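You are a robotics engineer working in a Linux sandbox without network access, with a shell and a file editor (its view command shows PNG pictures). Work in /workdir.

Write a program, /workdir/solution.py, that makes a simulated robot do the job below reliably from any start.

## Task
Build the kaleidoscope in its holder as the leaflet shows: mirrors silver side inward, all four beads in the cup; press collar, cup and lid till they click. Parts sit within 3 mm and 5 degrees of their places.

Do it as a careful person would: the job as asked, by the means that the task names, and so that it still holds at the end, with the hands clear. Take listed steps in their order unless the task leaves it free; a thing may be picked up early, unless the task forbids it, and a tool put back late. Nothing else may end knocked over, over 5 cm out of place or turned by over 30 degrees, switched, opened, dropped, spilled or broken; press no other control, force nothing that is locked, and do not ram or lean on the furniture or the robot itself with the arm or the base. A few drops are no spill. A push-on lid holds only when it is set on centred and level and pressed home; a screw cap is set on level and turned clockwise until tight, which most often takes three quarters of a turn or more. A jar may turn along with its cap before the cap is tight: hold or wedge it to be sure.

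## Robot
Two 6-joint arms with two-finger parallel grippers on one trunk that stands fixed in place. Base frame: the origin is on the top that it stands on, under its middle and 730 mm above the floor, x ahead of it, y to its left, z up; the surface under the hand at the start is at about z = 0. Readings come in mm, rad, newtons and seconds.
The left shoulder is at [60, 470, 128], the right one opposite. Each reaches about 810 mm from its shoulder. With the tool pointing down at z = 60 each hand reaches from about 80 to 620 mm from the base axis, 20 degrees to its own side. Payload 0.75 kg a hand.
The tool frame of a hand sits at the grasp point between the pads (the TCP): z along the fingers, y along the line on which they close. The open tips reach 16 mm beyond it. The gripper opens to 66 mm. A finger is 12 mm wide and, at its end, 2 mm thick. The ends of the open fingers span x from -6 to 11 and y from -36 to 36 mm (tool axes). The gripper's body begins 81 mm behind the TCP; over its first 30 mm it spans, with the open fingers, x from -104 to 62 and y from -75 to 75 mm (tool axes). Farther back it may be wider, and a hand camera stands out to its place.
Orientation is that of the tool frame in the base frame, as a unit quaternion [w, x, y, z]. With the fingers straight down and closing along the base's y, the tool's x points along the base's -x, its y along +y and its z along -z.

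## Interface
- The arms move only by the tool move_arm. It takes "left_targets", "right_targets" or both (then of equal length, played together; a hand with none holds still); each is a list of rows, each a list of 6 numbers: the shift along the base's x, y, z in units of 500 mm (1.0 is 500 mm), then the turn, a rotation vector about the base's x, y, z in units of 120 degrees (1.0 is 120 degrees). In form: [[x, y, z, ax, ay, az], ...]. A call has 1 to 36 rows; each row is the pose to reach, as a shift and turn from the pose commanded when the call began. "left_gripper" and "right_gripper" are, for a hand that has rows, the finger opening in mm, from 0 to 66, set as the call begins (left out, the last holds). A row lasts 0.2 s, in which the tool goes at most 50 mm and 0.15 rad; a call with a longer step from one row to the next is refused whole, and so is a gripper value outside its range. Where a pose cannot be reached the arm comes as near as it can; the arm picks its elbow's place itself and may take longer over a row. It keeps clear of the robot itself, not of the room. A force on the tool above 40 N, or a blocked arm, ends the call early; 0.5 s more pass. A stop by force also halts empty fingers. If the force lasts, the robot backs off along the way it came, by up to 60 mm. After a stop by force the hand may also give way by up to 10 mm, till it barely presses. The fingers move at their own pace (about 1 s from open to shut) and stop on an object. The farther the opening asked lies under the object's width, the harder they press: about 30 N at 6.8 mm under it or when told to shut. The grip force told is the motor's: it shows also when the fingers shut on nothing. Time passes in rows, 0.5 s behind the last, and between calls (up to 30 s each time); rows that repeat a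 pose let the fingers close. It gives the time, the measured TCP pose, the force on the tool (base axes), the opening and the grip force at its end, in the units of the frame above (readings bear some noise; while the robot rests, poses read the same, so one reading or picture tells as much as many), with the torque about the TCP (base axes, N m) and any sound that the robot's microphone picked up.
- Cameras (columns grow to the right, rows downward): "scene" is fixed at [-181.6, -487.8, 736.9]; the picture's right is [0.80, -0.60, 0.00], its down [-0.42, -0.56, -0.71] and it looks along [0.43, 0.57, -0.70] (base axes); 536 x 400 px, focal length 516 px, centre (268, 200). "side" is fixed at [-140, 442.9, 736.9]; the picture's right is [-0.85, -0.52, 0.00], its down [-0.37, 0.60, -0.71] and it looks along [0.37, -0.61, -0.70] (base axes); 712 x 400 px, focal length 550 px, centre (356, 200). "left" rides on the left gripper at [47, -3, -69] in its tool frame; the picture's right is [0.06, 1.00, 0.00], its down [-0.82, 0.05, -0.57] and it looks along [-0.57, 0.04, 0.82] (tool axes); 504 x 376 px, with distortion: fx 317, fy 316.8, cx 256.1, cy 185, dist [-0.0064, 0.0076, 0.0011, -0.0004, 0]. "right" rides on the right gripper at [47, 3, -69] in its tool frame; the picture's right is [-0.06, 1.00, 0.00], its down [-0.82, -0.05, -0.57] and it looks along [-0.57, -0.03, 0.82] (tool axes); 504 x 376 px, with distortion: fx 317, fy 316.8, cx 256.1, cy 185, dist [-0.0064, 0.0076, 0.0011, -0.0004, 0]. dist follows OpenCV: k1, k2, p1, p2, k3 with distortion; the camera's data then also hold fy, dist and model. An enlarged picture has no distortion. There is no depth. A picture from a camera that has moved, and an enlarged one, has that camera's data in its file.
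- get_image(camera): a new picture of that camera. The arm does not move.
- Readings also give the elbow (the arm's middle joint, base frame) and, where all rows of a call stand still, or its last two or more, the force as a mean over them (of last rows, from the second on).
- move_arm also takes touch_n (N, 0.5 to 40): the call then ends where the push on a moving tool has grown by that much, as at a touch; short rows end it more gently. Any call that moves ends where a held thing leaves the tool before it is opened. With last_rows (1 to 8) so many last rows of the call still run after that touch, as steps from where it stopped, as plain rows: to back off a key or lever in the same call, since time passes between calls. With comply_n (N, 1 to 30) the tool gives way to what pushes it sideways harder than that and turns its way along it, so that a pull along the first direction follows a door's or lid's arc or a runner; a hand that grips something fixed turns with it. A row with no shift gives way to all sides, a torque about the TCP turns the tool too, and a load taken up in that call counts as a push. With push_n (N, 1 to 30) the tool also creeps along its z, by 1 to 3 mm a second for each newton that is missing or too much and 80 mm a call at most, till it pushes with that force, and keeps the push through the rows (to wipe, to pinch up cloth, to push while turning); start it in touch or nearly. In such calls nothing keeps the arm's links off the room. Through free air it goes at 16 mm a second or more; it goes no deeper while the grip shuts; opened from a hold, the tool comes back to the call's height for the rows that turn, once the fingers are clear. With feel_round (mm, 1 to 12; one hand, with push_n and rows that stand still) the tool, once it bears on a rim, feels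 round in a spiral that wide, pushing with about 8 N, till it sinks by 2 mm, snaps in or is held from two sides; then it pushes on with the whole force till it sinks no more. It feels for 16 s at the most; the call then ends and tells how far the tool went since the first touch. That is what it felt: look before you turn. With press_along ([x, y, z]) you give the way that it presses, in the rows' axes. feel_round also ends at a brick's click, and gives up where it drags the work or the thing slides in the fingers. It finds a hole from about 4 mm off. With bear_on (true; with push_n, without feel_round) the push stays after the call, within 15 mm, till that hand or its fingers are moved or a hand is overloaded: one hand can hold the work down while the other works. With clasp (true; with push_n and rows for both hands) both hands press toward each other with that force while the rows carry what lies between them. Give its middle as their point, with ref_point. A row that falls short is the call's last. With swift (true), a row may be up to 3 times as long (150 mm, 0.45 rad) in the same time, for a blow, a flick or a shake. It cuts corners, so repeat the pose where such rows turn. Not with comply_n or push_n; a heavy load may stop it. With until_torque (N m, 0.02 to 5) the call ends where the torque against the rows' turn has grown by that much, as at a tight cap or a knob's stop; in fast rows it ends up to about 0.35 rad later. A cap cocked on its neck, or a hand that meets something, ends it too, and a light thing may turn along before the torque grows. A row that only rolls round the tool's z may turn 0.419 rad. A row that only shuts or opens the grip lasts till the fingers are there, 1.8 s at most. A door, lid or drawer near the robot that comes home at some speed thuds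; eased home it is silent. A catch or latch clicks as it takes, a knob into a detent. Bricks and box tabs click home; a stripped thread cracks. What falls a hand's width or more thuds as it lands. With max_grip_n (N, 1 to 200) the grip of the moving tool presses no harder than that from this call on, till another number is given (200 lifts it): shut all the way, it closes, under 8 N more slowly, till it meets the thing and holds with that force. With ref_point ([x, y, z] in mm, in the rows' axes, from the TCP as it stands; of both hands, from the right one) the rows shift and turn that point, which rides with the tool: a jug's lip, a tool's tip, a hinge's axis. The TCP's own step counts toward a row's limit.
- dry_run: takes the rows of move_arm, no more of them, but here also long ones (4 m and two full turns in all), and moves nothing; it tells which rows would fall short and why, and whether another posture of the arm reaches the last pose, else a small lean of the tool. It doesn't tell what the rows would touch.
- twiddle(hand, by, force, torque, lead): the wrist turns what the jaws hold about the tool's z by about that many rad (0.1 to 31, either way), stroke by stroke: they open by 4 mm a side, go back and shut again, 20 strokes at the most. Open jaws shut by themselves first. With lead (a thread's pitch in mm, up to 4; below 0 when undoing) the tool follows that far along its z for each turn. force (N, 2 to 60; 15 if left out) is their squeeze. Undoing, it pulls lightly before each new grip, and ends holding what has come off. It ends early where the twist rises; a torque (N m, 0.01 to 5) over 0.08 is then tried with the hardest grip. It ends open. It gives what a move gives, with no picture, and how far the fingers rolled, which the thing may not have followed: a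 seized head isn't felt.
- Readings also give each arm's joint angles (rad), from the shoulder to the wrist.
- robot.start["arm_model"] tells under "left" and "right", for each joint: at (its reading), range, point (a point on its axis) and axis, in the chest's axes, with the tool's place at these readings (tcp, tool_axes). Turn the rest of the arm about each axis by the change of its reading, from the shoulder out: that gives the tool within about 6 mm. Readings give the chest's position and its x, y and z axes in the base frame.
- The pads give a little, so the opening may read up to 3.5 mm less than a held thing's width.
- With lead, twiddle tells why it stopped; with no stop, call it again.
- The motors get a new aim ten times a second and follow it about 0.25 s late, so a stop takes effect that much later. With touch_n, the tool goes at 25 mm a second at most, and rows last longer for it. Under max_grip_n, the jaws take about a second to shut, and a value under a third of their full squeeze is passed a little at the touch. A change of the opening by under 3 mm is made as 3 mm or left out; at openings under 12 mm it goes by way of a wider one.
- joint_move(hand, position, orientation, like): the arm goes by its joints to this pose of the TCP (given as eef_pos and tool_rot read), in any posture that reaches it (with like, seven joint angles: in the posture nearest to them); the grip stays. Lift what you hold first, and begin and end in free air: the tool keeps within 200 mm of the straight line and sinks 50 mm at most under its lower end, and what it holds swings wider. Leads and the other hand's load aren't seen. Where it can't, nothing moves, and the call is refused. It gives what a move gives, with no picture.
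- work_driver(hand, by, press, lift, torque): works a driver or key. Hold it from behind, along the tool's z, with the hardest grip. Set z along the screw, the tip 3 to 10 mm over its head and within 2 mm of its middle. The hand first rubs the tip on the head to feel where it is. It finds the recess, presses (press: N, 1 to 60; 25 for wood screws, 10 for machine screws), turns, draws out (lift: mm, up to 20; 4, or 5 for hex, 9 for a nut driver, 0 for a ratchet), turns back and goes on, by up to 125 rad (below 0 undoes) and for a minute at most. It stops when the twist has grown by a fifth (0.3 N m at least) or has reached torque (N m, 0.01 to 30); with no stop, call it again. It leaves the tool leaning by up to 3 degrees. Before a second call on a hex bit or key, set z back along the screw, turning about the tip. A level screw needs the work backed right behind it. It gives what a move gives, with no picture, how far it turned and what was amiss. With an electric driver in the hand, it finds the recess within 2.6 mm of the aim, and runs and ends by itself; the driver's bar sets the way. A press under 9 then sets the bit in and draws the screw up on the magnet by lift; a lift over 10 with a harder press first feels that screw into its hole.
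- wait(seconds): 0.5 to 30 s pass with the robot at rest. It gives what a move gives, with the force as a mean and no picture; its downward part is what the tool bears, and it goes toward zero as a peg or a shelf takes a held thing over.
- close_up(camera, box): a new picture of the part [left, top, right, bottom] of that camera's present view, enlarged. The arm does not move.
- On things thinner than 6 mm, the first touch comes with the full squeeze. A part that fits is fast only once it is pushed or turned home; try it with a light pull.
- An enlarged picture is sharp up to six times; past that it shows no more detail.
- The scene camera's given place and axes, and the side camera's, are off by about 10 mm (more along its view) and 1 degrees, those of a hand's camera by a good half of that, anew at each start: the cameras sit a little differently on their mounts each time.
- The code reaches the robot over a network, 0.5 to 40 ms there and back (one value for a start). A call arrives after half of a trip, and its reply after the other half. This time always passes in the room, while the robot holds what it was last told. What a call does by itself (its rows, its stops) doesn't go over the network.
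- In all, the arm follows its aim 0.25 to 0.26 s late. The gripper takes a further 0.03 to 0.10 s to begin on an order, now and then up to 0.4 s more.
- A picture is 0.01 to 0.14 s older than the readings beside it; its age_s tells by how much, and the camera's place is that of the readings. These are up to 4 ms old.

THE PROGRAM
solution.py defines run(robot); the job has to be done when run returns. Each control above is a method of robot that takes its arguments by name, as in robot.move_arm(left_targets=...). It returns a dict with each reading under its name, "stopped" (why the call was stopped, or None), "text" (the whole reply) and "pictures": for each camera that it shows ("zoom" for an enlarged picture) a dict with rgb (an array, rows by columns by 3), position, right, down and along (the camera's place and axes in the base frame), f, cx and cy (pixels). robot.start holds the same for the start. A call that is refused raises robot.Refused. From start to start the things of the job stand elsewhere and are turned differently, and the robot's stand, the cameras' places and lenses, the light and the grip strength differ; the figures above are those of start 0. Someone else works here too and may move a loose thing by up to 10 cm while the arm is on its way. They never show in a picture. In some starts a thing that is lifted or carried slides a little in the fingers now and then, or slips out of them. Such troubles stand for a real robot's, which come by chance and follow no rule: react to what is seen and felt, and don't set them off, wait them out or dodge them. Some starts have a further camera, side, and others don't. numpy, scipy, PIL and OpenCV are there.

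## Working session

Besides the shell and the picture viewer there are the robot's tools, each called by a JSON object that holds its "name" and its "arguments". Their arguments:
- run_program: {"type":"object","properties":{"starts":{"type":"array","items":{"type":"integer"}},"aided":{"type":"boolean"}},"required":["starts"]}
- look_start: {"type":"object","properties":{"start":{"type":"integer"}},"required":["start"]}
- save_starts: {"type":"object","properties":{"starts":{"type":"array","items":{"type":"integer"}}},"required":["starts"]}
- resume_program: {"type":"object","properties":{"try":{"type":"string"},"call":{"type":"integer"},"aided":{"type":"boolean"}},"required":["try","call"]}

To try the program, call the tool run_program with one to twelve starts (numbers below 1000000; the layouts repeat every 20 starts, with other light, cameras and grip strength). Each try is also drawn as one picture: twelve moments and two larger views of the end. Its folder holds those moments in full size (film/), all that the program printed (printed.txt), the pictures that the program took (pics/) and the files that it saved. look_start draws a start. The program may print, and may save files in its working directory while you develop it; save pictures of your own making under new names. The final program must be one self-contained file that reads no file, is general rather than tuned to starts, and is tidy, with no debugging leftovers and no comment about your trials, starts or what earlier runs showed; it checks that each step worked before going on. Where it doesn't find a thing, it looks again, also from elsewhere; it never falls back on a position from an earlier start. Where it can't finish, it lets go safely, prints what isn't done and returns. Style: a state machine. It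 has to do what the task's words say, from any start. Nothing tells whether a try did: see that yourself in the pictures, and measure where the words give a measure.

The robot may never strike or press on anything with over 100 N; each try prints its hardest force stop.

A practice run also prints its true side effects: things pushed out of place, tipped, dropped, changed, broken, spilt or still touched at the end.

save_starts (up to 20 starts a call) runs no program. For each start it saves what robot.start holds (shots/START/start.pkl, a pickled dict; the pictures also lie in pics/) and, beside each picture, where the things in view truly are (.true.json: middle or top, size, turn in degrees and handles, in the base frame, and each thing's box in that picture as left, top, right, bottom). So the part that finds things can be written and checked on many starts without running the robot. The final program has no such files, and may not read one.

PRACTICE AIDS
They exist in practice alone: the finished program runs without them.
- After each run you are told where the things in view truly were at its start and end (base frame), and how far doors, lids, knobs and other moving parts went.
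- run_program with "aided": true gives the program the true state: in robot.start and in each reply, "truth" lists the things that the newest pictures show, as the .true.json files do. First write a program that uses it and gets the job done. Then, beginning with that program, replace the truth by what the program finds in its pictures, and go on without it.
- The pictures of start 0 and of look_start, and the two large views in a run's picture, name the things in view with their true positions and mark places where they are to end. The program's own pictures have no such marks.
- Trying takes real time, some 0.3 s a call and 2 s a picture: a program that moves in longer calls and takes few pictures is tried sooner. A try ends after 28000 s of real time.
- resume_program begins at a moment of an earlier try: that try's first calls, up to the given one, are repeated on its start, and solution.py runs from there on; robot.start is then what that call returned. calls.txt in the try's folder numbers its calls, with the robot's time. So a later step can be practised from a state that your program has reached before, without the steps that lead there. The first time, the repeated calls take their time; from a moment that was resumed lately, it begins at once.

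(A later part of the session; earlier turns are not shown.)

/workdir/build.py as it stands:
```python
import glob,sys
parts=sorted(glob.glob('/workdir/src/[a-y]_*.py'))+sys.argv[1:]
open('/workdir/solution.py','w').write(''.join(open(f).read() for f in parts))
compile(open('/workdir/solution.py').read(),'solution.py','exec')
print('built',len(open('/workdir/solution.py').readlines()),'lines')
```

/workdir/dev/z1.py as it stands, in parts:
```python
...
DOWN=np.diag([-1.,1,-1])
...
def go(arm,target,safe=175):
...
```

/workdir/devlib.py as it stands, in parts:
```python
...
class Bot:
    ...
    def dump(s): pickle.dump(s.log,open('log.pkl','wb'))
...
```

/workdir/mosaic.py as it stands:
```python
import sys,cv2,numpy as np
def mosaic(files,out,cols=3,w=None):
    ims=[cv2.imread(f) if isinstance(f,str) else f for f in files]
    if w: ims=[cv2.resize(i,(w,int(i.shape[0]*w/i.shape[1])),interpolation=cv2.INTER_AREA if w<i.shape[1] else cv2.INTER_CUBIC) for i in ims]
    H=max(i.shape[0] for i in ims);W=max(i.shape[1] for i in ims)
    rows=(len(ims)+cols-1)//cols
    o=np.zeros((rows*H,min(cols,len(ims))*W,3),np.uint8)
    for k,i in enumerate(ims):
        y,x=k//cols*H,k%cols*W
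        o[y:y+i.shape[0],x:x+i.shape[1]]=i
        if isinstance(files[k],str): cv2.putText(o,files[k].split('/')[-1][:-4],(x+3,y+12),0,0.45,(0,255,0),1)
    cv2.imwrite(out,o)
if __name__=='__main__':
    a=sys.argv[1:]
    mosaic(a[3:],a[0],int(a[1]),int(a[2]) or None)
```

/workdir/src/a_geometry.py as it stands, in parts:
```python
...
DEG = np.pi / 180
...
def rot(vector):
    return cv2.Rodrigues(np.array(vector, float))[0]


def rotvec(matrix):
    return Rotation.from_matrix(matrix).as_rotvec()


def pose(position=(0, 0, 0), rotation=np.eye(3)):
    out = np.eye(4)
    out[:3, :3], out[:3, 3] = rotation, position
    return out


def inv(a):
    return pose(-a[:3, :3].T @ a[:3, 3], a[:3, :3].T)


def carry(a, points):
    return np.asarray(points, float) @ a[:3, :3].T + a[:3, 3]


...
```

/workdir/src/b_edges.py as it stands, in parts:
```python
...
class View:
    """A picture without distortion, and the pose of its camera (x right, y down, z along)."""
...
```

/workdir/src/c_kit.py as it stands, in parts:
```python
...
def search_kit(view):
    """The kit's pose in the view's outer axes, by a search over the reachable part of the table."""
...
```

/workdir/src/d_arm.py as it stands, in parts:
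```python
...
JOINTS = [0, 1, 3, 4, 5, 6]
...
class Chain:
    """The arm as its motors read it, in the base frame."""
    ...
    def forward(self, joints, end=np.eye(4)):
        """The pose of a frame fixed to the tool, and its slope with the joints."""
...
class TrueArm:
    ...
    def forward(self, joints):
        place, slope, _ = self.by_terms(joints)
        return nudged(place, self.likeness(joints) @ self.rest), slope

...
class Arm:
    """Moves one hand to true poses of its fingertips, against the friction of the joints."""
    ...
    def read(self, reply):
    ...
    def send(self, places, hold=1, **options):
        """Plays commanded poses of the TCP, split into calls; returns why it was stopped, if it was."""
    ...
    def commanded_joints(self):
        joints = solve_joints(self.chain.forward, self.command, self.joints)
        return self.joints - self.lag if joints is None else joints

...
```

```bash
cd /workdir && cut -c1-170 runs/006_start1/printed.txt | head -90; python3 - <<'E'
from dv import *
D=pickle.load(open('runs/006_start1/log.pkl','rb'))
print([ (i,d['tag']) for i,d in enumerate(D['log'])])
ims=[d['rgb'][:,:,::-1] for d in D['log'] if d['tag']=='tube']
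mosaic(ims,'pics/m.png',3)
E
```

```text
kit [183.26  32.    -0.  ] [ 0.    0.   -0.23]
go left [ 45.24 368.19 230.  ] err [ 1.89  0.45 -3.01] [ 0.51  0.24 -0.13] lag [-1.12 -5.64 -2.55  2.04  3.87  0.69] 
go right [  48.51 -431.81  230.  ] err [ 3.99  1.41 -7.07] [-0.64  0.56  0.14] lag [ -4.08 -12.43  -6.62   2.02  11.17  -2.08] 
go left [-84.09 154.07 236.1 ] err [-1.28 -0.05  3.9 ] [-0.61  0.05 -0.22] lag [-1.91 -1.55  1.06 -0.63  1.58  1.58] 
go left [-18.86 201.47 219.9 ] err [ 1.23  1.01 -2.39] [ 0.22 -1.05  0.34] lag [-6.31  0.55 -6.04  9.09  7.99 -6.91] 
go left [-90.61 161.9  197.39] err [-0.78 -0.91 -0.58] [0.58 0.   0.17] lag [ -8.82  -5.37  -1.71   9.89   3.56 -11.26] 
go left [ 54.87 181.08 219.9 ] err [0.65 0.74 3.65] [-1.56 -1.08 -0.28] lag [ -8.72   9.46  -9.77  12.18  16.85 -10.37] 
go left [-58.06  49.04 219.9 ] err [1.17 1.41 3.07] [-0.74  1.35 -0.43] lag [  3.07  14.28 -11.2   -5.35  15.99   5.85] 
mount [-4.51 -0.45  8.95] [-0.16 -0.39 -0.29] 187 1.0 0.11630191391552486
learn (81, 0.74, 0.43) [  2.99 -67.87  -8.19] [10.69 -0.11  0.4 ]
learn (306, 0.82, 0.4) [-0.29 61.95  0.64] [-7.73  0.26  1.01]
learn (262, 0.85, 0.3) [17.07 11.25 -0.58] [-0.49  1.38  0.23]
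learn (206, 0.82, 0.28) [-0.19 -0.07  4.03] [-1.25 -0.1  -0.52]
learn (200, 0.91, 0.28) [0.11 6.09 6.54] [-1.08  0.55  1.68]
no tube 90 0
go left [ -2.85  34.32 157.24] err [0.06 0.07 1.54] [ 0.25 -0.59  0.06] lag [-6.38 12.9  -2.78 12.42  9.43 -5.05] 
learn (431, 0.87, 0.34) [-1.78 -3.99  4.8 ] [ 0.53 -0.2  -0.07]
go left [ -2.85  47.97 146.41] err [ 0.29 -0.76 -0.52] [-0.24  0.08 -0.1 ] lag [-6.24 10.72 -3.76 13.29 12.6  -6.37] 
learn (414, 0.86, 0.39) [ 0.56 -1.13 -0.81] [-0.2   0.06  0.08]
go left [-42.96  21.52 146.41] err [-1.75  1.84 -0.33] [ 0.39  0.56 -0.01] lag [-1.54  3.7   6.49  5.71 -2.25 -3.48] 
learn (293, 0.92, 0.29) [ 0.27  0.26 -0.61] [ 0.15 -0.07 -0.04]
go left [-40.12 -26.45 146.41] err [-0.18  0.38  0.41] [-0.14  0.46  0.03] lag [  4.42  10.64   0.83 -10.44   5.31   3.56] 
learn (296, 0.94, 0.28) [-0.12  0.08 -1.22] [ 0.19  0.09 -0.12]
go left [ 40.12  26.45 146.41] err [ 0.41 -1.05 -0.22] [-0.34 -0.53 -0.04] lag [ -4.97  19.36 -16.68   9.43  28.94  -5.42] 
learn (373, 0.9, 0.3) [ 0.27  0.25 -0.84] [-0.07  0.31  0.18]
go left [ 42.96 -21.52 146.41] err [-0.59  1.68 -0.76] [-0.07  0.32 -0.04] lag [ -3.13  27.83 -32.33  -1.04  44.45  -3.62] 
learn (319, 0.9, 0.3) [ 0.08  0.14 -0.97] [-0.11  0.26  0.12]
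go left [-29.2   -2.85 160.01] err [ 0.53  2.25 -2.31] [ 0.94  0.42 -0.29] lag [ 1.22  8.19 -7.78 -3.56  4.16  3.05] 
learn (294, 0.97, 0.3) [1.62 0.09 0.95] [0.04 0.15 0.28]
go left [ 24.98 288.44 134.98] err [-0.86  0.06  1.09] [-0.23 -0.55  0.22] lag [-10.34  11.94  -9.31  10.82  17.53  -9.13] 
learn (432, 0.76, 0.4) [2.9  4.29 2.13] [-0.2   0.3   0.04]
go left [-39.62 257.53 134.98] err [1.52 0.14 1.47] [-0.45  0.27  0.57] lag [-7.22 -5.3  -3.46  7.31  9.09 -8.67] 
learn (151, 0.83, 0.31) [ 0.86 -1.12  0.83] [0.05 0.21 0.15]
go left [-63.44 189.98 134.98] err [0.57 1.03 1.21] [-0.04  0.41 -0.04] lag [ 4.18 -0.28 -1.18 -4.36  8.61  4.69] 
learn None [0. 0. 0.] [0. 0. 0.]
go left [ 92.53 264.62 134.98] err [-1.42 -1.08 -2.52] [-0.11 -0.21  0.06] lag [ -4.42  12.28 -16.18  -0.    31.27  -1.76] 
learn (232, 0.58, 0.49) [ 1.06 -1.61  0.6 ] [-0.06  0.03 -0.22]
go left [-90.51 231.2  135.  ] err [0.74 0.38 1.47] [ 0.63 -0.22  0.1 ] lag [-7.22  3.81 -4.67  5.06 13.86 -6.45] 
learn None [0. 0. 0.] [-0.  0. -0.]
go left [-91.75 298.51 134.85] err [ -1.12   8.58 -39.96] [-3.59 -0.73  0.1 ] lag [0. 0. 0. 0. 0. 0.] stopped in row 6 (left hand): the arm was blocked (upper arm on some
learn (264, 0.85, 0.34) [-0.33  0.94  0.61] [-0.03  0.04  0.04]
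go left [-172.08  234.21  134.85] err [-0.35  0.58 -2.95] [ 0.08  0.93 -0.03] lag [ 16.02  12.59 -14.33 -13.74  14.55  13.54] 
learn (112, 0.7, 0.5) [-2.14 -1.32 -0.13] [ 0.01 -0.25  0.46]
go left [-11.36 258.74 134.85] err [-0.17 -0.61 -0.57] [ 0.64 -0.81 -0.04] lag [-10.9   16.72 -14.14  17.51  15.27 -17.98] 
learn None [0. 0. 0.] [ 0.  0. -0.]
go left [-165.23  331.36  134.56] err [-115.08   49.41  -43.05] [-16.75   4.32  64.74] lag [0. 0. 0. 0. 0. 0.] stopped in row 8 (left hand): the arm was blocked (upper ar
learn (207, 0.81, 0.28) [-0.49 -2.98  0.09] [ 0.02 -0.1  -0.18]
go left [-78.92  75.15 134.98] err [-0.17  0.73  3.33] [-0.06  0.22  0.2 ] lag [ 6.88 10.36  1.25 -7.58 -6.06 -4.27] 
learn (159, 0.91, 0.27) [-0.6   1.28  1.49] [-0.2  -0.16 -0.08]
go left [-81.31 185.64 134.61] err [-0.52  0.23  3.07] [-0.4  -0.13 -0.11] lag [ 12.72  11.35  -1.5  -11.86  -8.78   4.92] 
learn (378, 0.82, 0.36) [-0.27  1.1  -0.13] [-0.29  0.05  0.02]
go left [  0.   0. 150.] err [-1.54  0.68  0.97] [ 0.11  0.08 -0.08] lag [  3.05  12.06   3.65 -12.77 -11.26  -6.8 ] 
settle [-0.   -1.03  1.85] [ 0.48  1.48 -0.52] [-0.45  1.11  2.36] [ 0.17 -2.24  2.88] [-0.56  0.42  0.5 ]
settle [ 0.73  1.11 -3.  ] [1.04 0.02 0.29] [ 0.79 -0.98 -0.57] [ 0.5  -0.28 -2.13] [-0.08  0.75 -2.56]
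settle [-0.68  0.25  0.8 ] [0.15 0.1  0.52] [ 0.36 -0.01  0.31] [-0.54  0.15  0.26] [ 0.8   0.2  -0.11]
settle [ 0.83 -0.94  0.75] [0.09 0.67 0.39] [0.02 1.1  0.28] [ 0.09 -0.51  0.29] [-0.27  0.8   0.34]
go left [ 45.24 368.19 230.  ] err [ 6.    2.44 -3.3 ] [0.3  1.18 0.33] lag [ 23.36   0.16   3.6  -14.32  -0.27   8.72] 
go right [ -82.6  -155.9   236.04] err [ 3.08 -3.16  4.21] [0.93 0.34 0.62] lag [ 4.75 -4.25 -8.97 -1.78  8.81 13.31] 
go right [ -16.8  -200.33  220.05] err [ 0.69  2.35 -0.37] [ 0.38 -1.23  0.03] lag [-1.91 -3.76 -9.65  8.18 16.34  6.7 ] 
go right [ -88.28 -161.98  197.73] err [ 1.95  1.59 -0.77] [-0.2  -0.1  -0.45] lag [ 0.49 -8.71 -5.52  9.4  15.16  4.28] 
go right [  55.71 -178.89  220.05] err [-1.74 -0.49  5.05] [ 1.49 -1.03  0.07] lag [ -3.78   6.96 -14.87  12.65  26.73  -1.06] 
go right [-59.28 -51.05 220.05] err [ 1.52 -2.22  4.25] [0.69 1.54 0.22] lag [  7.61  13.7  -17.68  -6.14  25.72  11.18] 
mount [-1.68 -0.77 -6.58] [-0.27  0.05 -0.04] 189 0.9947368421052631 0.17165138555311235
learn (184, 0.98, 0.27) [ -7.43 -14.6    3.51] [2.95 0.79 0.3 ]
learn (331, 0.8, 0.31) [4.7  4.06 2.14] [-1.26  0.95  0.22]
learn (328, 0.8, 0.42) [ 1.21 -0.97 -0.44] [0.06 0.22 0.01]
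learn (242, 0.96, 0.3) [ 1.57 -1.31 -0.63] [0.33 0.06 0.15]
learn (348, 0.89, 0.24) [ 3.26 -0.41  0.44] [ 0.02  0.52 -0.04]
no bead cup 90 5
go right [  21.43 -191.33  135.  ] err [0.46 2.23 1.44] [-0.06 -0.59 -0.34] lag [-4.11 -1.42 -2.54 15.04 18.09 -4.76] 
learn (403, 0.85, 0.4) [ 0.59 -0.84  0.55] [-0.21  0.09 -0.01]
go right [ -66.74 -124.59  135.  ] err [1.06 1.83 2.32] [-0.23  0.49  0.26] lag [ 6.44 -2.8   8.1  -1.18  6.87 11.36] 
learn (233, 0.98, 0.21) [-0.72  0.97 -0.61] [ 0.07 -0.1   0.03]
go right [ 106.64 -146.26  135.  ] err [-0.83  0.22 -0.69] [ 0.39 -0.42 -0.06] lag [ -1.09  11.56 -20.19  12.19  38.61   1.51] 
learn (396, 0.85, 0.37) [ 1.11 -1.67 -2.05] [ 0.21  0.33 -0.13]
go right [ -56.77 -226.86  135.03] err [1.22 1.75 3.61] [-0.11 -0.11 -0.23] lag [ -1.2  -10.3    2.58  12.36  13.11  -6.65] 
learn (386, 0.85, 0.38) [-0.28  0.76 -0.25] [-0.12 -0.04  0.02]
go right [  41.16 -222.28  134.99] err [ 0.07 -0.22  2.47] [ 0.31 -0.11  0.01] lag [-3.16 -3.45  0.67 17.01 14.16 -0.22] 
learn (117, 0.91, 0.34) [0.25 0.27 0.49] [ 0.08  0.01 -0.15]
go right [  40.1  -297.62  135.01] err [1.37 2.53 1.93] [ 0.28 -0.55 -0.11] lag [ -8.63  -6.15  -6.47  18.59  25.33 -11.05] 
learn (289, 0.9, 0.44) [0.55 0.03 1.02] [-0.11  0.    0.07]
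go right [ -53.76 -226.44  135.01] err [0.13 1.7  0.83] [0.14 0.6  0.07] lag [ 6.45 -8.18 -0.75  4.99 12.97 10.06] 
learn (129, 0.87, 0.23) [ 0.02  0.11 -0.27] [ 0.01 -0.05  0.01]
go right [ 130.92 -249.68  135.01] err [-0.17  1.77 -1.63] [ 0.65 -0.53 -0.16] lag [ -1.72   6.23 -20.76   9.33  45.65  -2.28] 
learn (319, 0.94, 0.51) [0.95 1.44 0.63] [-0.12  0.01  0.26]
go right [ -43.48 -335.93  135.04] err [1.95 0.37 1.61] [ 0.04 -0.15 -0.2 ] lag [ -0.74 -13.98  -9.14  12.89  28.28  -6.91] 
learn (344, 0.77, 0.47) [-0.8  -0.18 -1.11] [ 0.09 -0.12 -0.14]
no faceted bead 90 5
go right [ 110.87 -170.95  135.03] err [0.62 0.92 2.13] [ 0.3  -0.56  0.01] lag [-3.73 -2.   -9.53 18.53 29.17 -8.46] 
learn (206, 0.88, 0.51) [-1.39 -0.32  0.48] [-0.07 -0.42 -0.25]
[(0, 'over'), (1, 'over'), (2, 'over'), (3, 'over'), (4, 'over'), (5, 'tube_wide'), (6, 'tube'), (7, 'tube_wide'), (8, 'tube'), (9, 'tube_wide'), (10, 'tube'), (11, 'tube_wide'), (12, 'tube'), (13, 'tube_wide'), (14, 'tube'), (15, 'tube_wide'), (16, 'tube'), (17, 'tube_wide'), (18, 'tube'), (19, 'mirror_wide'), (20, 'mirror'), (21, 'mirror_wide'), (22, 'mirror'), (23, 'mirror_wide'), (24, 'mirror'), (25, 'mirror_wide'), (26, 'mirror'), (27, 'tube collar_wide'), (28, 'tube collar'), (29, 'tube collar_wide'), (30, 'tube collar'), (31, 'tube collar_wide'), (32, 'tube collar'), (33, 'tube collar_wide'), (34, 'tube collar'), (35, 'tube collar_wide'), (36, 'tube collar'), (37, 'faceted bead_wide'), (38, 'faceted bead'), (39, 'faceted bead_wide'), (40, 'faceted bead'), (41, 'over'), (42, 'over'), (43, 'over'), (44, 'over'), (45, 'over'), (46, 'bead cup_wide'), (47, 'bead cup'), (48, 'bead cup_wide'), (49, 'bead cup'), (50, 'bead cup_wide'), (51, 'bead cup'), (52, 'bead cup_wide'), (53, 'bead cup'), (54, 'frosted lid_wide'), (55, 'frosted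 lid'), (56, 'frosted lid_wide'), (57, 'frosted lid'), (58, 'frosted lid_wide'), (59, 'frosted lid'), (60, 'frosted lid_wide'), (61, 'frosted lid'), (62, 'frosted lid_wide'), (63, 'frosted lid'), (64, 'faceted bead_wide'), (65, 'faceted bead')]
```

View /workdir/pics/m.png

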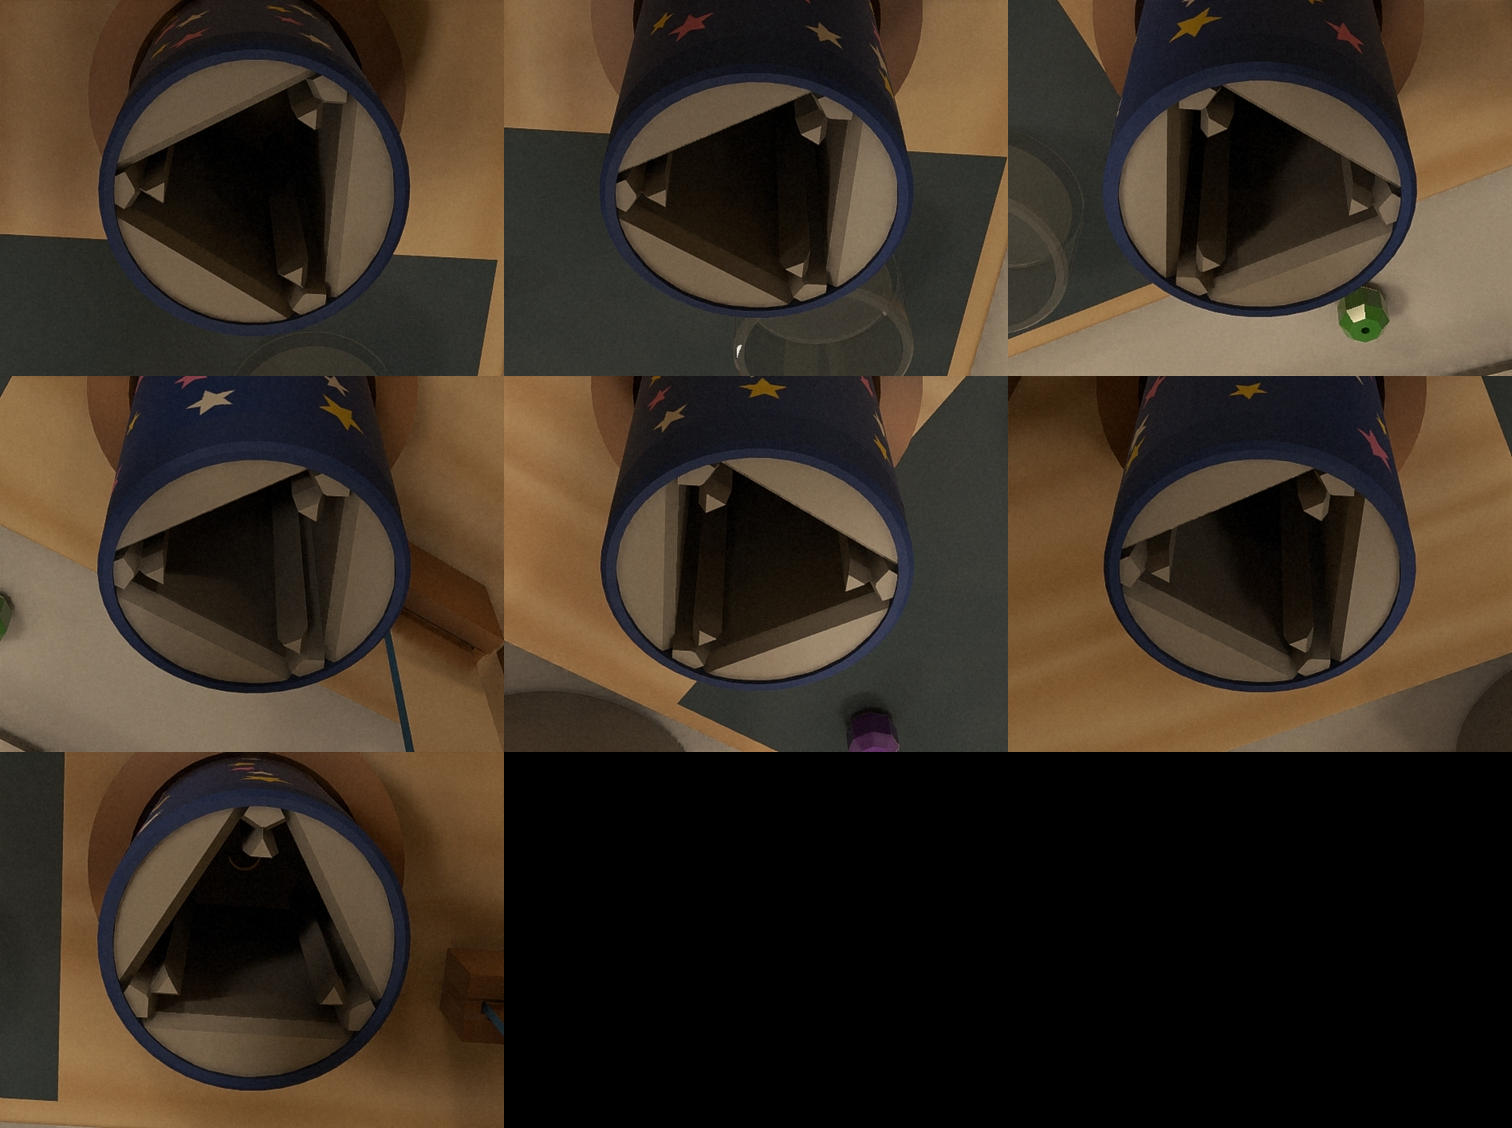

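```bash
cd /workdir && grep -h blocked runs/006_start*/printed.txt | cut -c1-700; python3 - <<'E'
from dv import *
D=pickle.load(open('runs/006_start1/log.pkl','rb'))
for i,d in enumerate(D['log']):
    if 27<=i<=37 and 'wide' in d['tag']: print(i,d['tag'],d['joints'])
print(D['start']['arm_model']['left'])
E
head -5 runs/006_start1/calls.txt | cut -c1-300; grep -n -i block runs/006_start1/calls.txt | cut -c1-200
```

```text
go left [-91.75 298.51 134.85] err [ -1.12   8.58 -39.96] [-3.59 -0.73  0.1 ] lag [0. 0. 0. 0. 0. 0.] stopped in row 6 (left hand): the arm was blocked (upper arm on something outside); the commanded pose is now the measured one
go left [-165.23  331.36  134.56] err [-115.08   49.41  -43.05] [-16.75   4.32  64.74] lag [0. 0. 0. 0. 0. 0.] stopped in row 8 (left hand): the arm was blocked (upper arm on something outside); the commanded pose is now the measured one
go left [-45.8  260.11 134.96] err [-10.95  -4.08 -27.4 ] [ 0.6   0.47 -4.51] lag [0. 0. 0. 0. 0. 0.] stopped in row 3 (left hand): the arm was blocked (upper arm on something outside); the commanded pose is now the measured one
go left [-125.29  264.02  134.89] err [-84.61 -70.64 -39.71] [ 0.47 -0.47 55.61] lag [0. 0. 0. 0. 0. 0.] stopped in row 3 (left hand): the arm was blocked (upper arm on something outside); the commanded pose is now the measured one
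go left [-118.27  367.77  134.75] err [-99.83  45.29 -42.23] [-17.64   4.66  54.41] lag [0. 0. 0. 0. 0. 0.] stopped in row 12 (left hand): the arm was blocked (upper arm on something outside); the commanded pose is now the measured one
27 tube collar_wide [ 1.48 -0.1   2.05 -0.04  1.67 -0.12]
29 tube collar_wide [ 1.38 -0.68  2.28  0.    1.57 -0.23]
31 tube collar_wide [ 1.83 -0.49  2.29 -0.01  1.31  1.44]
33 tube collar_wide [ 1.01 -0.51  2.31  0.03  1.29 -1.65]
35 tube collar_wide [ 1.22 -0.69  2.28 -0.04  1.47 -1.  ]
37 faceted bead_wide [ 1.49  0.4   1.38 -0.05  1.85 -0.13]
{'at': [0.86341, 0.0178, 0.0, 1.4378, 0.00052, 1.70135, 0.8601], 'range': [[-3.05433, 3.05433], [-1.81514, 1.22173], [0.0, 0.0], [0.03491, 3.10669], [-3.05433, 3.05433], [-1.8326, 2.19911], [-3.05433, 3.05433]], 'point': [[60.0, 470.0, -48.0], [60.0, 470.0, 0.0], [60.0, 470.0, 0.0], [102.1, 420.7, 298.9], [231.2, 269.7, 321.9], [295.8, 194.2, 333.4], [294.7, 195.4, 228.7]], 'axis': [[0.0, 0.0, -1.0], [0.7601, 0.6498, 0.0], [0.0, 0.0, 0.0], [0.7601, 0.6498, 0.0], [-0.6455, 0.7551, -0.1149], [0.7601, 0.6498, -0.0005], [0.0104, -0.0113, 0.9999]], 'slides': [False, False, False, False, False, False, False], 'tcp': [293.8, 196.4, 133.7], 'tool_axes': [[-1.0, 0.0026, 0.0096], [0.0027, 0.9999, 0.0113], [-0.0096, 0.0113, -0.9999]]}
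1 6.0 s move_arm
2 9.2 s move_arm
3 9.2 s get_image
4 9.2 s get_image
5 11.5 s move_arm
```

View /workdir/runs/006_start1/film.png

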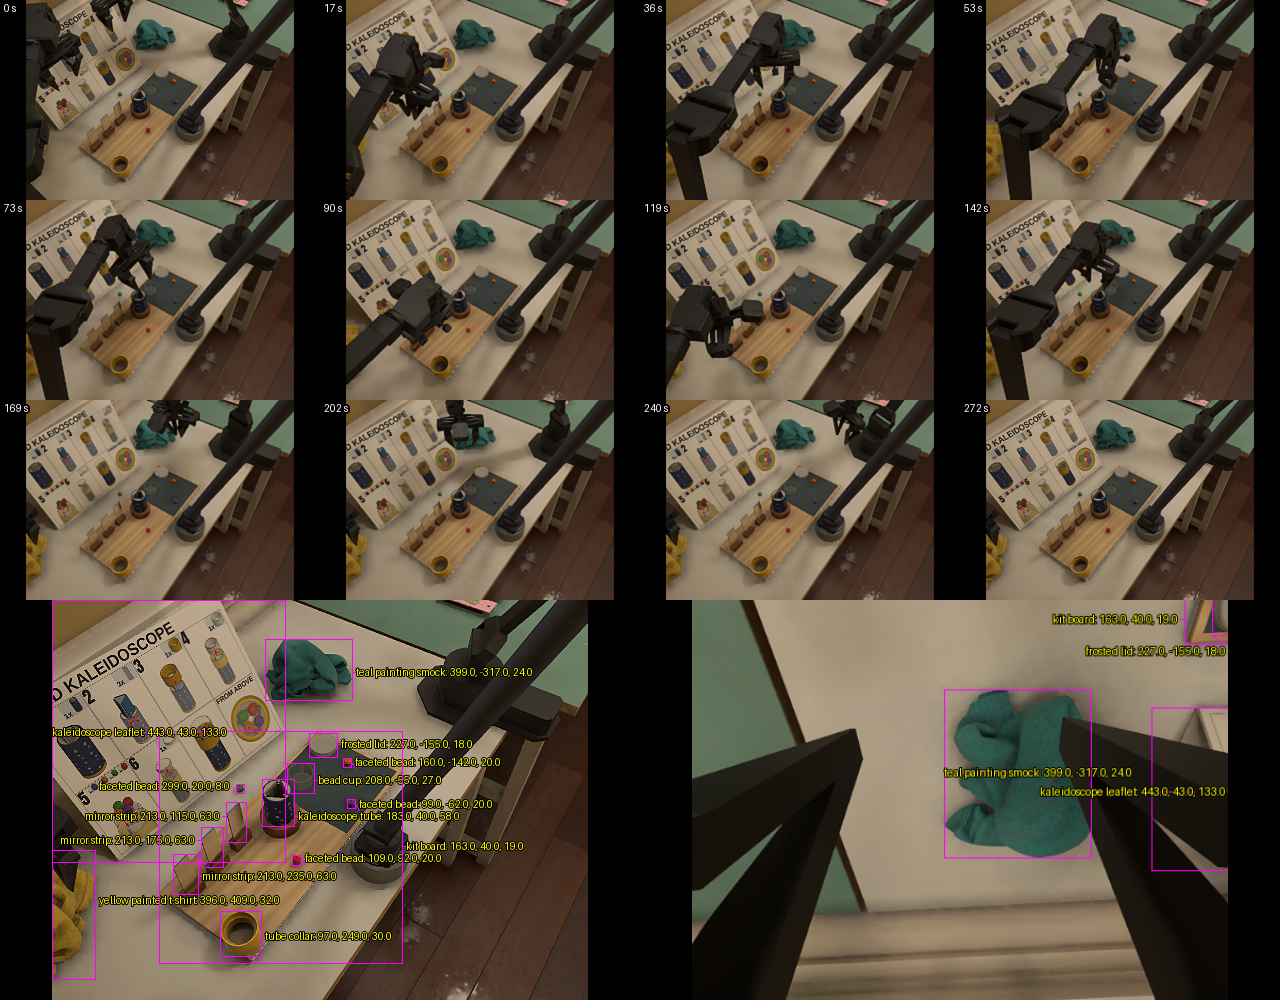

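```bash
cd /workdir && python3 mosaic.py pics/m.png 3 520 shots/0/pics/000_scene.png shots/1/pics/000_scene.png shots/2/pics/000_scene.png shots/0/pics/000_side.png shots/1/pics/000_side.png shots/2/pics/000_side.png shots/7/pics/000_scene.png shots/12/pics/000_scene.png shots/17/pics/000_scene.png; python3 - <<'E'
from dv import *
D=pickle.load(open('runs/006_start1/log.pkl','rb'))
c=Chain(D['start'],'left')
def elbow(c,q):
    link=np.eye(4)
    for j in range(2):
        t=rot(c.axes[j]*(q[j]-c.home[j])); link=link@pose(c.points[j]-t@c.points[j],t)
    return carry(link,c.points[2])
for q in ([1.38,-.68],[1.83,-.49],[1.01,-.51],[1.22,-.69]): print(elbow(c,q))
for run in('006_start1','006_start2'):
  D=pickle.load(open(f'runs/{run}/log.pkl','rb'))
  print([ (d['hand'][0],elbow(Chain(D['start'],d['hand']),d['joints']).round().tolist()) for d in D['log'] if d['joints'][1]<-.3 and 'wide' in d['tag']])
E
```

```text
[ 32.73 609.8  398.69]
[ 82.48 555.77 420.71]
[  9.48 550.04 418.88]
[  9.88 606.24 397.25]
[('l', [-29.0, 534.0, 414.0]), ('l', [14.0, 597.0, 402.0]), ('l', [56.0, 517.0, 430.0]), ('l', [34.0, 609.0, 399.0]), ('l', [82.0, 556.0, 421.0]), ('l', [10.0, 550.0, 419.0]), ('l', [11.0, 606.0, 397.0]), ('l', [47.0, 544.0, 425.0]), ('r', [53.0, -511.0, 431.0]), ('r', [4.0, -611.0, 393.0])]
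[('l', [-34.0, 547.0, 408.0]), ('l', [15.0, 605.0, 399.0]), ('l', [59.0, 510.0, 431.0]), ('l', [-38.0, 613.0, 380.0]), ('l', [-34.0, 611.0, 382.0]), ('l', [2.0, 526.0, 423.0]), ('l', [-23.0, 610.0, 387.0]), ('l', [63.0, 556.0, 422.0]), ('l', [49.0, 501.0, 432.0]), ('l', [146.0, 567.0, 405.0]), ('r', [23.0, -606.0, 399.0])]
```

View /workdir/pics/m.png

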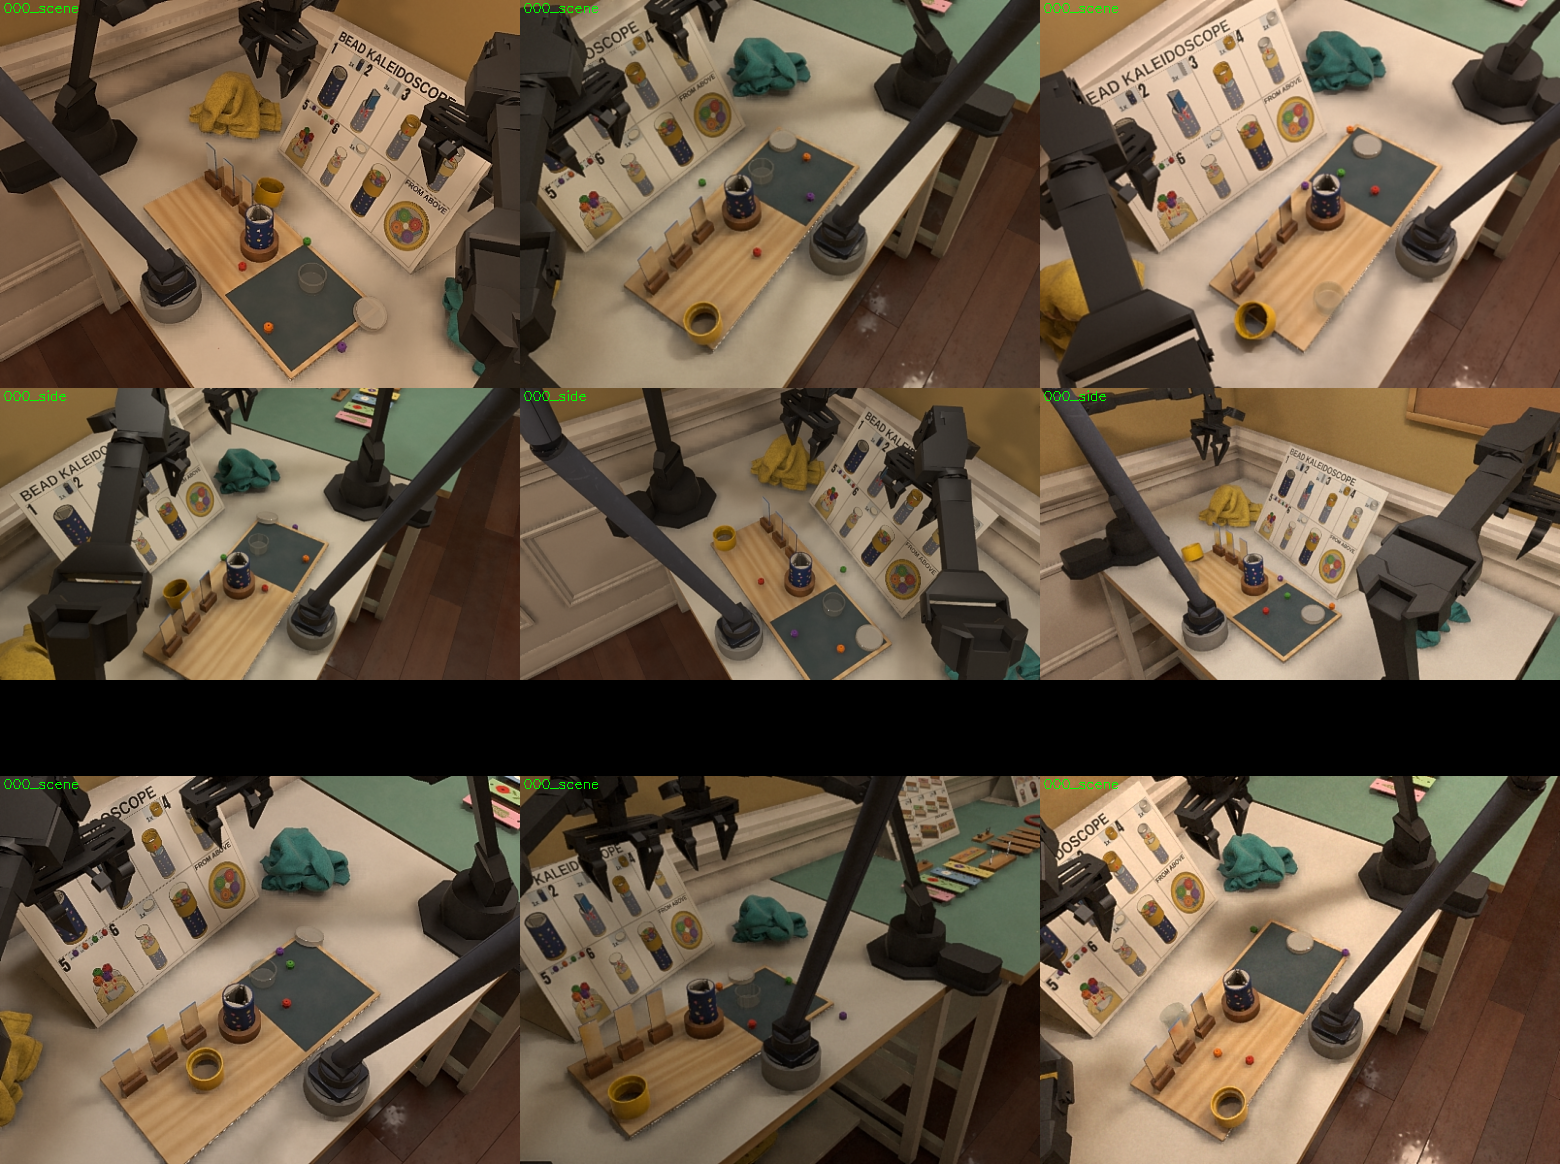

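```bash
cd /workdir && sed -n '1,/^def run/p' dev/z1.py | head -n -1 > dev/common.py && cat > dev/z2.py <<'E'
def run(robot):
    kit=search_kit(View(robot.start['pictures']['scene'])).pose
    kit=pose(kit[:3,3]*(1,1,0),rot(Z*rotvec(kit[:3,:3])[2]))
    arms={h:Arm(robot,h) for h in('left','right')}
    for a in arms.values(): a.true.stand=inv(kit)
    park={h:inv(kit)@pose((260,s*400,230),DOWN) for h,s in(('left',1),('right',-1))}
    for h,a in arms.items(): go(a,park[h])
    a=arms['left']; T=pose((0,0,180),rot(Z*-90*DEG)@DOWN); go(a,T)
    q0=a.commanded_joints(); rec=[]
    def note(tag,q): rec.append((tag,q-q0,a.joints-q0,a.force,a.reply['clock'],np.array(a.reply['left_joint angles'])[JOINTS]-q0))
    def cmd(tag,qs,hold=1):
        a.send([a.chain.forward(q)[0] for q in qs],hold); note(tag,qs[-1])
    S=np.array([.35,2,1,.5,.7,.4])*1e-3
    for k in range(4): cmd('same',[q0])
    a.read(robot.wait(seconds=8)); note('wait',q0)
    x=0
    for k in range(22): x+=1.5; cmd('up',[q0+S*x])
    a.read(robot.wait(seconds=8)); note('wait',q0+S*x)
    for k in range(22): x-=1.5; cmd('down',[q0+S*x])
    for k in range(4):
        cmd('far',[q0+S*50]); cmd('back',[q0]); cmd('same',[q0])
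    for k in range(4):
        cmd('far',[q0+S*50]); cmd('slow',[q0+S*x for x in np.linspace(50,0,12)])
    for k in range(6):
        cmd('far',[q0+S*50*(-1)**k])
        qs=[]
        for i,A in enumerate(np.linspace(13,4,10)): qs+=[q0+S*A*(-1)**i]*2
        cmd('dither',qs+[q0])
    for k in range(12): x+=1.5; cmd('pitch',[q0+np.array([0,0,0,1,1,0])*1.5e-3*(k+1)])
    pickle.dump(dict(rec=rec,q0=q0),open('rec.pkl','wb'))
    print(a.reply.keys()); print(a.reply['text'])
E
python3 build.py dev/common.py dev/z2.py
```

```text
built 735 lines
```

{"name": "run_program", "arguments": {"starts": [1,22]}}

```text
start 1: the program ran to its end; ended at 151 s after 97 calls; force stops 0; side effects: none; picture: runs/007_start1/film.png
truly, at the start (base frame, mm): mirror strip middle [213.0, 235.0, 63.0], turned -90.0 degrees; mirror strip middle [213.0, 175.0, 63.0], turned -90.0 degrees; mirror strip middle [213.0, 115.0, 63.0], turned -90.0 degrees; faceted bead middle [109.0, 92.0, 20.0], turned -43.0 degrees; faceted bead middle [299.0, 20.0, 8.0], turned -112.0 degrees; faceted bead middle [160.0, -142.0, 20.0], turned 132.0 degrees; faceted bead middle [99.0, -62.0, 20.0], turned 87.0 degrees; tube collar middle [97.0, 249.0, 30.0], turned 144.0 degrees; bead cup middle [208.0, -55.0, 27.0], turned 90.0 degrees; frosted lid middle [227.0, -155.0, 18.0], turned 28.0 degrees; kaleidoscope leaflet middle [443.0, 43.0, 133.0], turned -96.0 degrees; kaleidoscope tube middle [183.0, 40.0, 58.0], turned -90.0 degrees; kit board middle [163.0, 40.0, 19.0], turned -90.0 degrees; yellow painted t-shirt middle [396.0, 409.0, 32.0], its own corners (two of the hem, then the upper outer ends) [[317.0, 405.0, 1.0], [389.0, 413.0, 1.0], [445.0, 311.0, 1.0],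 [341.0, 486.0, 1.0]], the middle of its top edge [480.0, 387.0, 5.0], 20% lying open; teal painting smock middle [399.0, -317.0, 24.0], its own corners (two of the hem, then the upper outer ends) [[412.0, -221.0, 5.0], [487.0, -403.0, 3.0], [424.0, -360.0, 8.0], [344.0, -323.0, 3.0]], the middle of its top edge [465.0, -293.0, 1.0], 20% lying open
truly, at the end (base frame, mm): mirror strip middle [213.0, 235.0, 63.0], turned -90.0 degrees; mirror strip middle [213.0, 175.0, 63.0], turned -90.0 degrees; mirror strip middle [213.0, 115.0, 63.0], turned -90.0 degrees; faceted bead middle [109.0, 92.0, 20.0], turned -43.0 degrees; faceted bead middle [299.0, 20.0, 8.0], turned -112.0 degrees; faceted bead middle [160.0, -142.0, 20.0], turned 132.0 degrees; faceted bead middle [99.0, -62.0, 20.0], turned 87.0 degrees; tube collar middle [97.0, 249.0, 30.0], turned 144.0 degrees; bead cup middle [208.0, -55.0, 27.0], turned 90.0 degrees; frosted lid middle [227.0, -155.0, 18.0], turned 28.0 degrees; kaleidoscope tube middle [183.0, 40.0, 58.0], turned -90.0 degrees; kit board middle [163.0, 40.0, 19.0], turned -90.0 degrees; kaleidoscope leaflet middle [443.0, 43.0, 133.0], turned -96.0 degrees; teal painting smock middle [399.0, -317.0, 24.0], its own corners (two of the hem, then the upper outer ends) [[412.0, -221.0, 5.0], [487.0, -403.0, 3.0], [424.0, -360.0, 8.0], [344.0, -323.0, 3.0]], the middle of its top edge [465.0, -293.0, 1.0], 20% lying open
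go left [ 75.24 368.31 230.  ] err [ 0.88 -0.54 -2.98] [0.38 0.3  0.01] lag [-3.47 -4.57 -2.75  1.41  3.04 -3.36] 
go right [  78.51 -431.68  230.  ] err [ 3.19  1.49 -7.09] [-0.79  0.25 -0.04] lag [-8.12 -9.35 -7.61  3.5  11.85 -7.84] 
go left [  0.   0. 180.] err [ 0.4  -1.05  8.21] [-1.25 -0.99  0.04] lag [-6.31  5.53 -1.52  4.55  7.19 -6.49] 
dict_keys(['stopped', 'text', 'clock', 'left_eef_pos', 'left_tool_rot', 'left_contact_force', 'left_moment', 'left_gripper_width', 'left_grasp_force', 'left_joint angles', 'left_elbow', 'right_eef_pos', 'right_tool_rot', 'right_contact_force', 'right_moment', 'right_gripper_width', 'right_grasp_force', 'right_joint angles', 'right_elbow', "left joints allow a turn about the tool's z of", 'chest position', 'chest axes', 'pictures'])
clock: 150.9
left_eef_pos: [177.5, 30.0, 184.4]
left_tool_rot: [-0.03, 0.71, 0.704, 0.0]
left_contact_force: [-0.7, 3.2, -3.0]
left_moment: [-0.18, -0.13, 0.04]
left_gripper_width: 66.0
left_grasp_force: 0.0
left_joint angles: [1.297, 0.377, 0.0, 1.199, 0.03, 1.618, -0.283]
left_elbow: [104.9, 310.0, 384.9]
right_eef_pos: [257.1, -402.6, 252.4]
right_tool_rot: [0.001, 0.0, 1.0, 0.008]
right_contact_force: [0.1, 1.6, 1.1]
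right_moment: [-0.01, -0.02, -0.01]
right_gripper_width: 66.0
right_grasp_force: 0.1
right_joint angles: [0.316, -0.499, 0.0, 1.963, 0.014, 1.672, 0.316]
right_elbow: [-26.8, -498.1, 419.9]
left joints allow a turn about the tool's z of: [2.618, -3.316]
chest position: [0.0, 0.0, 128.0]
chest axes: [[1.0, 0.0, 0.0], [0.0, 1.0, 0.0], [0.0, 0.0, 1.0]]

start 22: the program ran to its end; ended at 150 s after 97 calls; force stops 0; side effects: none; picture: runs/007_start22/film.png
truly, at the start (base frame, mm): mirror strip middle [213.0, 235.0, 63.0], turned -90.0 degrees; mirror strip middle [213.0, 175.0, 63.0], turned -90.0 degrees; mirror strip middle [213.0, 115.0, 63.0], turned -90.0 degrees; faceted bead middle [136.0, -55.0, 20.0], turned -2.0 degrees; faceted bead middle [211.0, -53.0, 20.0], turned -63.0 degrees; faceted bead middle [260.0, -159.0, 20.0], turned 56.0 degrees; faceted bead middle [249.0, 12.0, 20.0], turned 96.0 degrees; tube collar middle [151.0, 279.0, 28.0], turned -137.0 degrees; bead cup middle [78.0, 181.0, 27.0], turned 43.0 degrees; frosted lid middle [208.0, -143.0, 18.0], turned 90.0 degrees; yellow painted t-shirt middle [396.0, 409.0, 32.0], its own corners (two of the hem, then the upper outer ends) [[317.0, 405.0, 1.0], [389.0, 413.0, 1.0], [445.0, 311.0, 1.0], [341.0, 486.0, 1.0]], the middle of its top edge [480.0, 387.0, 5.0], 20% lying open; teal painting smock middle [399.0, -317.0, 24.0], its own corners (two of the hem, then the upper outer ends) [[412.0, -221.0, 5.0], [487.0, -403.0, 3.0], [423.0, -360.0, 8.0], [344.0, -323.0, 3.0]], the middle of its top edge [465.0, -293.0, 1.0], 20% lying open; kaleidoscope leaflet middle [434.0, 50.0, 133.0], turned -101.0 degrees; kaleidoscope tube middle [183.0, 40.0, 58.0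], turned -90.0 degrees
truly, at the end (base frame, mm): mirror strip middle [213.0, 235.0, 63.0], turned -90.0 degrees; mirror strip middle [213.0, 175.0, 63.0], turned -90.0 degrees; mirror strip middle [213.0, 115.0, 63.0], turned -90.0 degrees; faceted bead middle [136.0, -55.0, 20.0], turned -2.0 degrees; faceted bead middle [211.0, -53.0, 20.0], turned -63.0 degrees; faceted bead middle [260.0, -159.0, 20.0], turned 56.0 degrees; faceted bead middle [249.0, 12.0, 20.0], turned 96.0 degrees; tube collar middle [151.0, 279.0, 28.0], turned -137.0 degrees; bead cup middle [78.0, 181.0, 27.0], turned 43.0 degrees; frosted lid middle [208.0, -143.0, 18.0], turned 90.0 degrees; kaleidoscope tube middle [183.0, 40.0, 58.0], turned -90.0 degrees; kit board middle [163.0, 40.0, 19.0], turned -90.0 degrees; kaleidoscope leaflet middle [434.0, 50.0, 133.0], turned -101.0 degrees; teal painting smock middle [399.0, -317.0, 24.0], its own corners (two of the hem, then the upper outer ends) [[412.0, -221.0, 5.0], [487.0, -403.0, 3.0], [423.0, -360.0, 8.0], [344.0, -323.0, 3.0]], the middle of its top edge [465.0, -293.0, 1.0], 20% lying open
go left [ 72.12 392.8  230.  ] err [ 0.56  0.43 -1.07] [0.26 0.52 0.23] lag [ 0.79 -4.94  1.33  0.44 -2.43 -1.51] 
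go right [  82.45 -407.14  230.  ] err [ 2.15  0.2  -1.25] [ 0.02  0.28 -0.18] lag [ 2.82 -5.88  1.64 -0.62  1.57  0.8 ] 
go left [  0.   0. 180.] err [ 1.38 -2.54 11.95] [-1.37 -0.58 -0.  ] lag [ 0.69  0.35 17.04  1.45 -8.01 -1.46] 
dict_keys(['stopped', 'text', 'clock', 'left_eef_pos', 'left_tool_rot', 'left_contact_force', 'left_moment', 'left_gripper_width', 'left_grasp_force', 'left_joint angles', 'left_elbow', 'right_eef_pos', 'right_tool_rot', 'right_contact_force', 'right_moment', 'right_gripper_width', 'right_grasp_force', 'right_joint angles', 'right_elbow', "left joints allow a turn about the tool's z of", 'chest position', 'chest axes', 'pictures'])
clock: 150.2
left_eef_pos: [178.8, 6.2, 179.5]
left_tool_rot: [-0.027, 0.712, 0.701, 0.004]
left_contact_force: [3.4, -12.1, 3.0]
left_moment: [0.18, -0.08, -0.03]
left_gripper_width: 66.0
left_grasp_force: 0.1
left_joint angles: [1.312, 0.471, 0.0, 1.065, 0.019, 1.658, -0.272]
left_elbow: [108.0, 287.0, 367.8]
right_eef_pos: [259.1, -399.8, 246.4]
right_tool_rot: [0.004, -0.002, 1.0, 0.002]
right_contact_force: [0.8, 0.4, 0.8]
right_moment: [-0.02, 0.01, -0.03]
right_gripper_width: 66.0
right_grasp_force: 0.1
right_joint angles: [0.339, -0.492, 0.0, 1.977, 0.0, 1.649, 0.335]
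right_elbow: [-24.0, -500.1, 421.1]
left joints allow a turn about the tool's z of: [2.793, -3.316]
chest position: [-0.0, -0.1, 128.1]
chest axes: [[1.0, 0.0, 0.0], [0.0, 1.0, 0.0], [0.0, 0.0, 1.0]]
```

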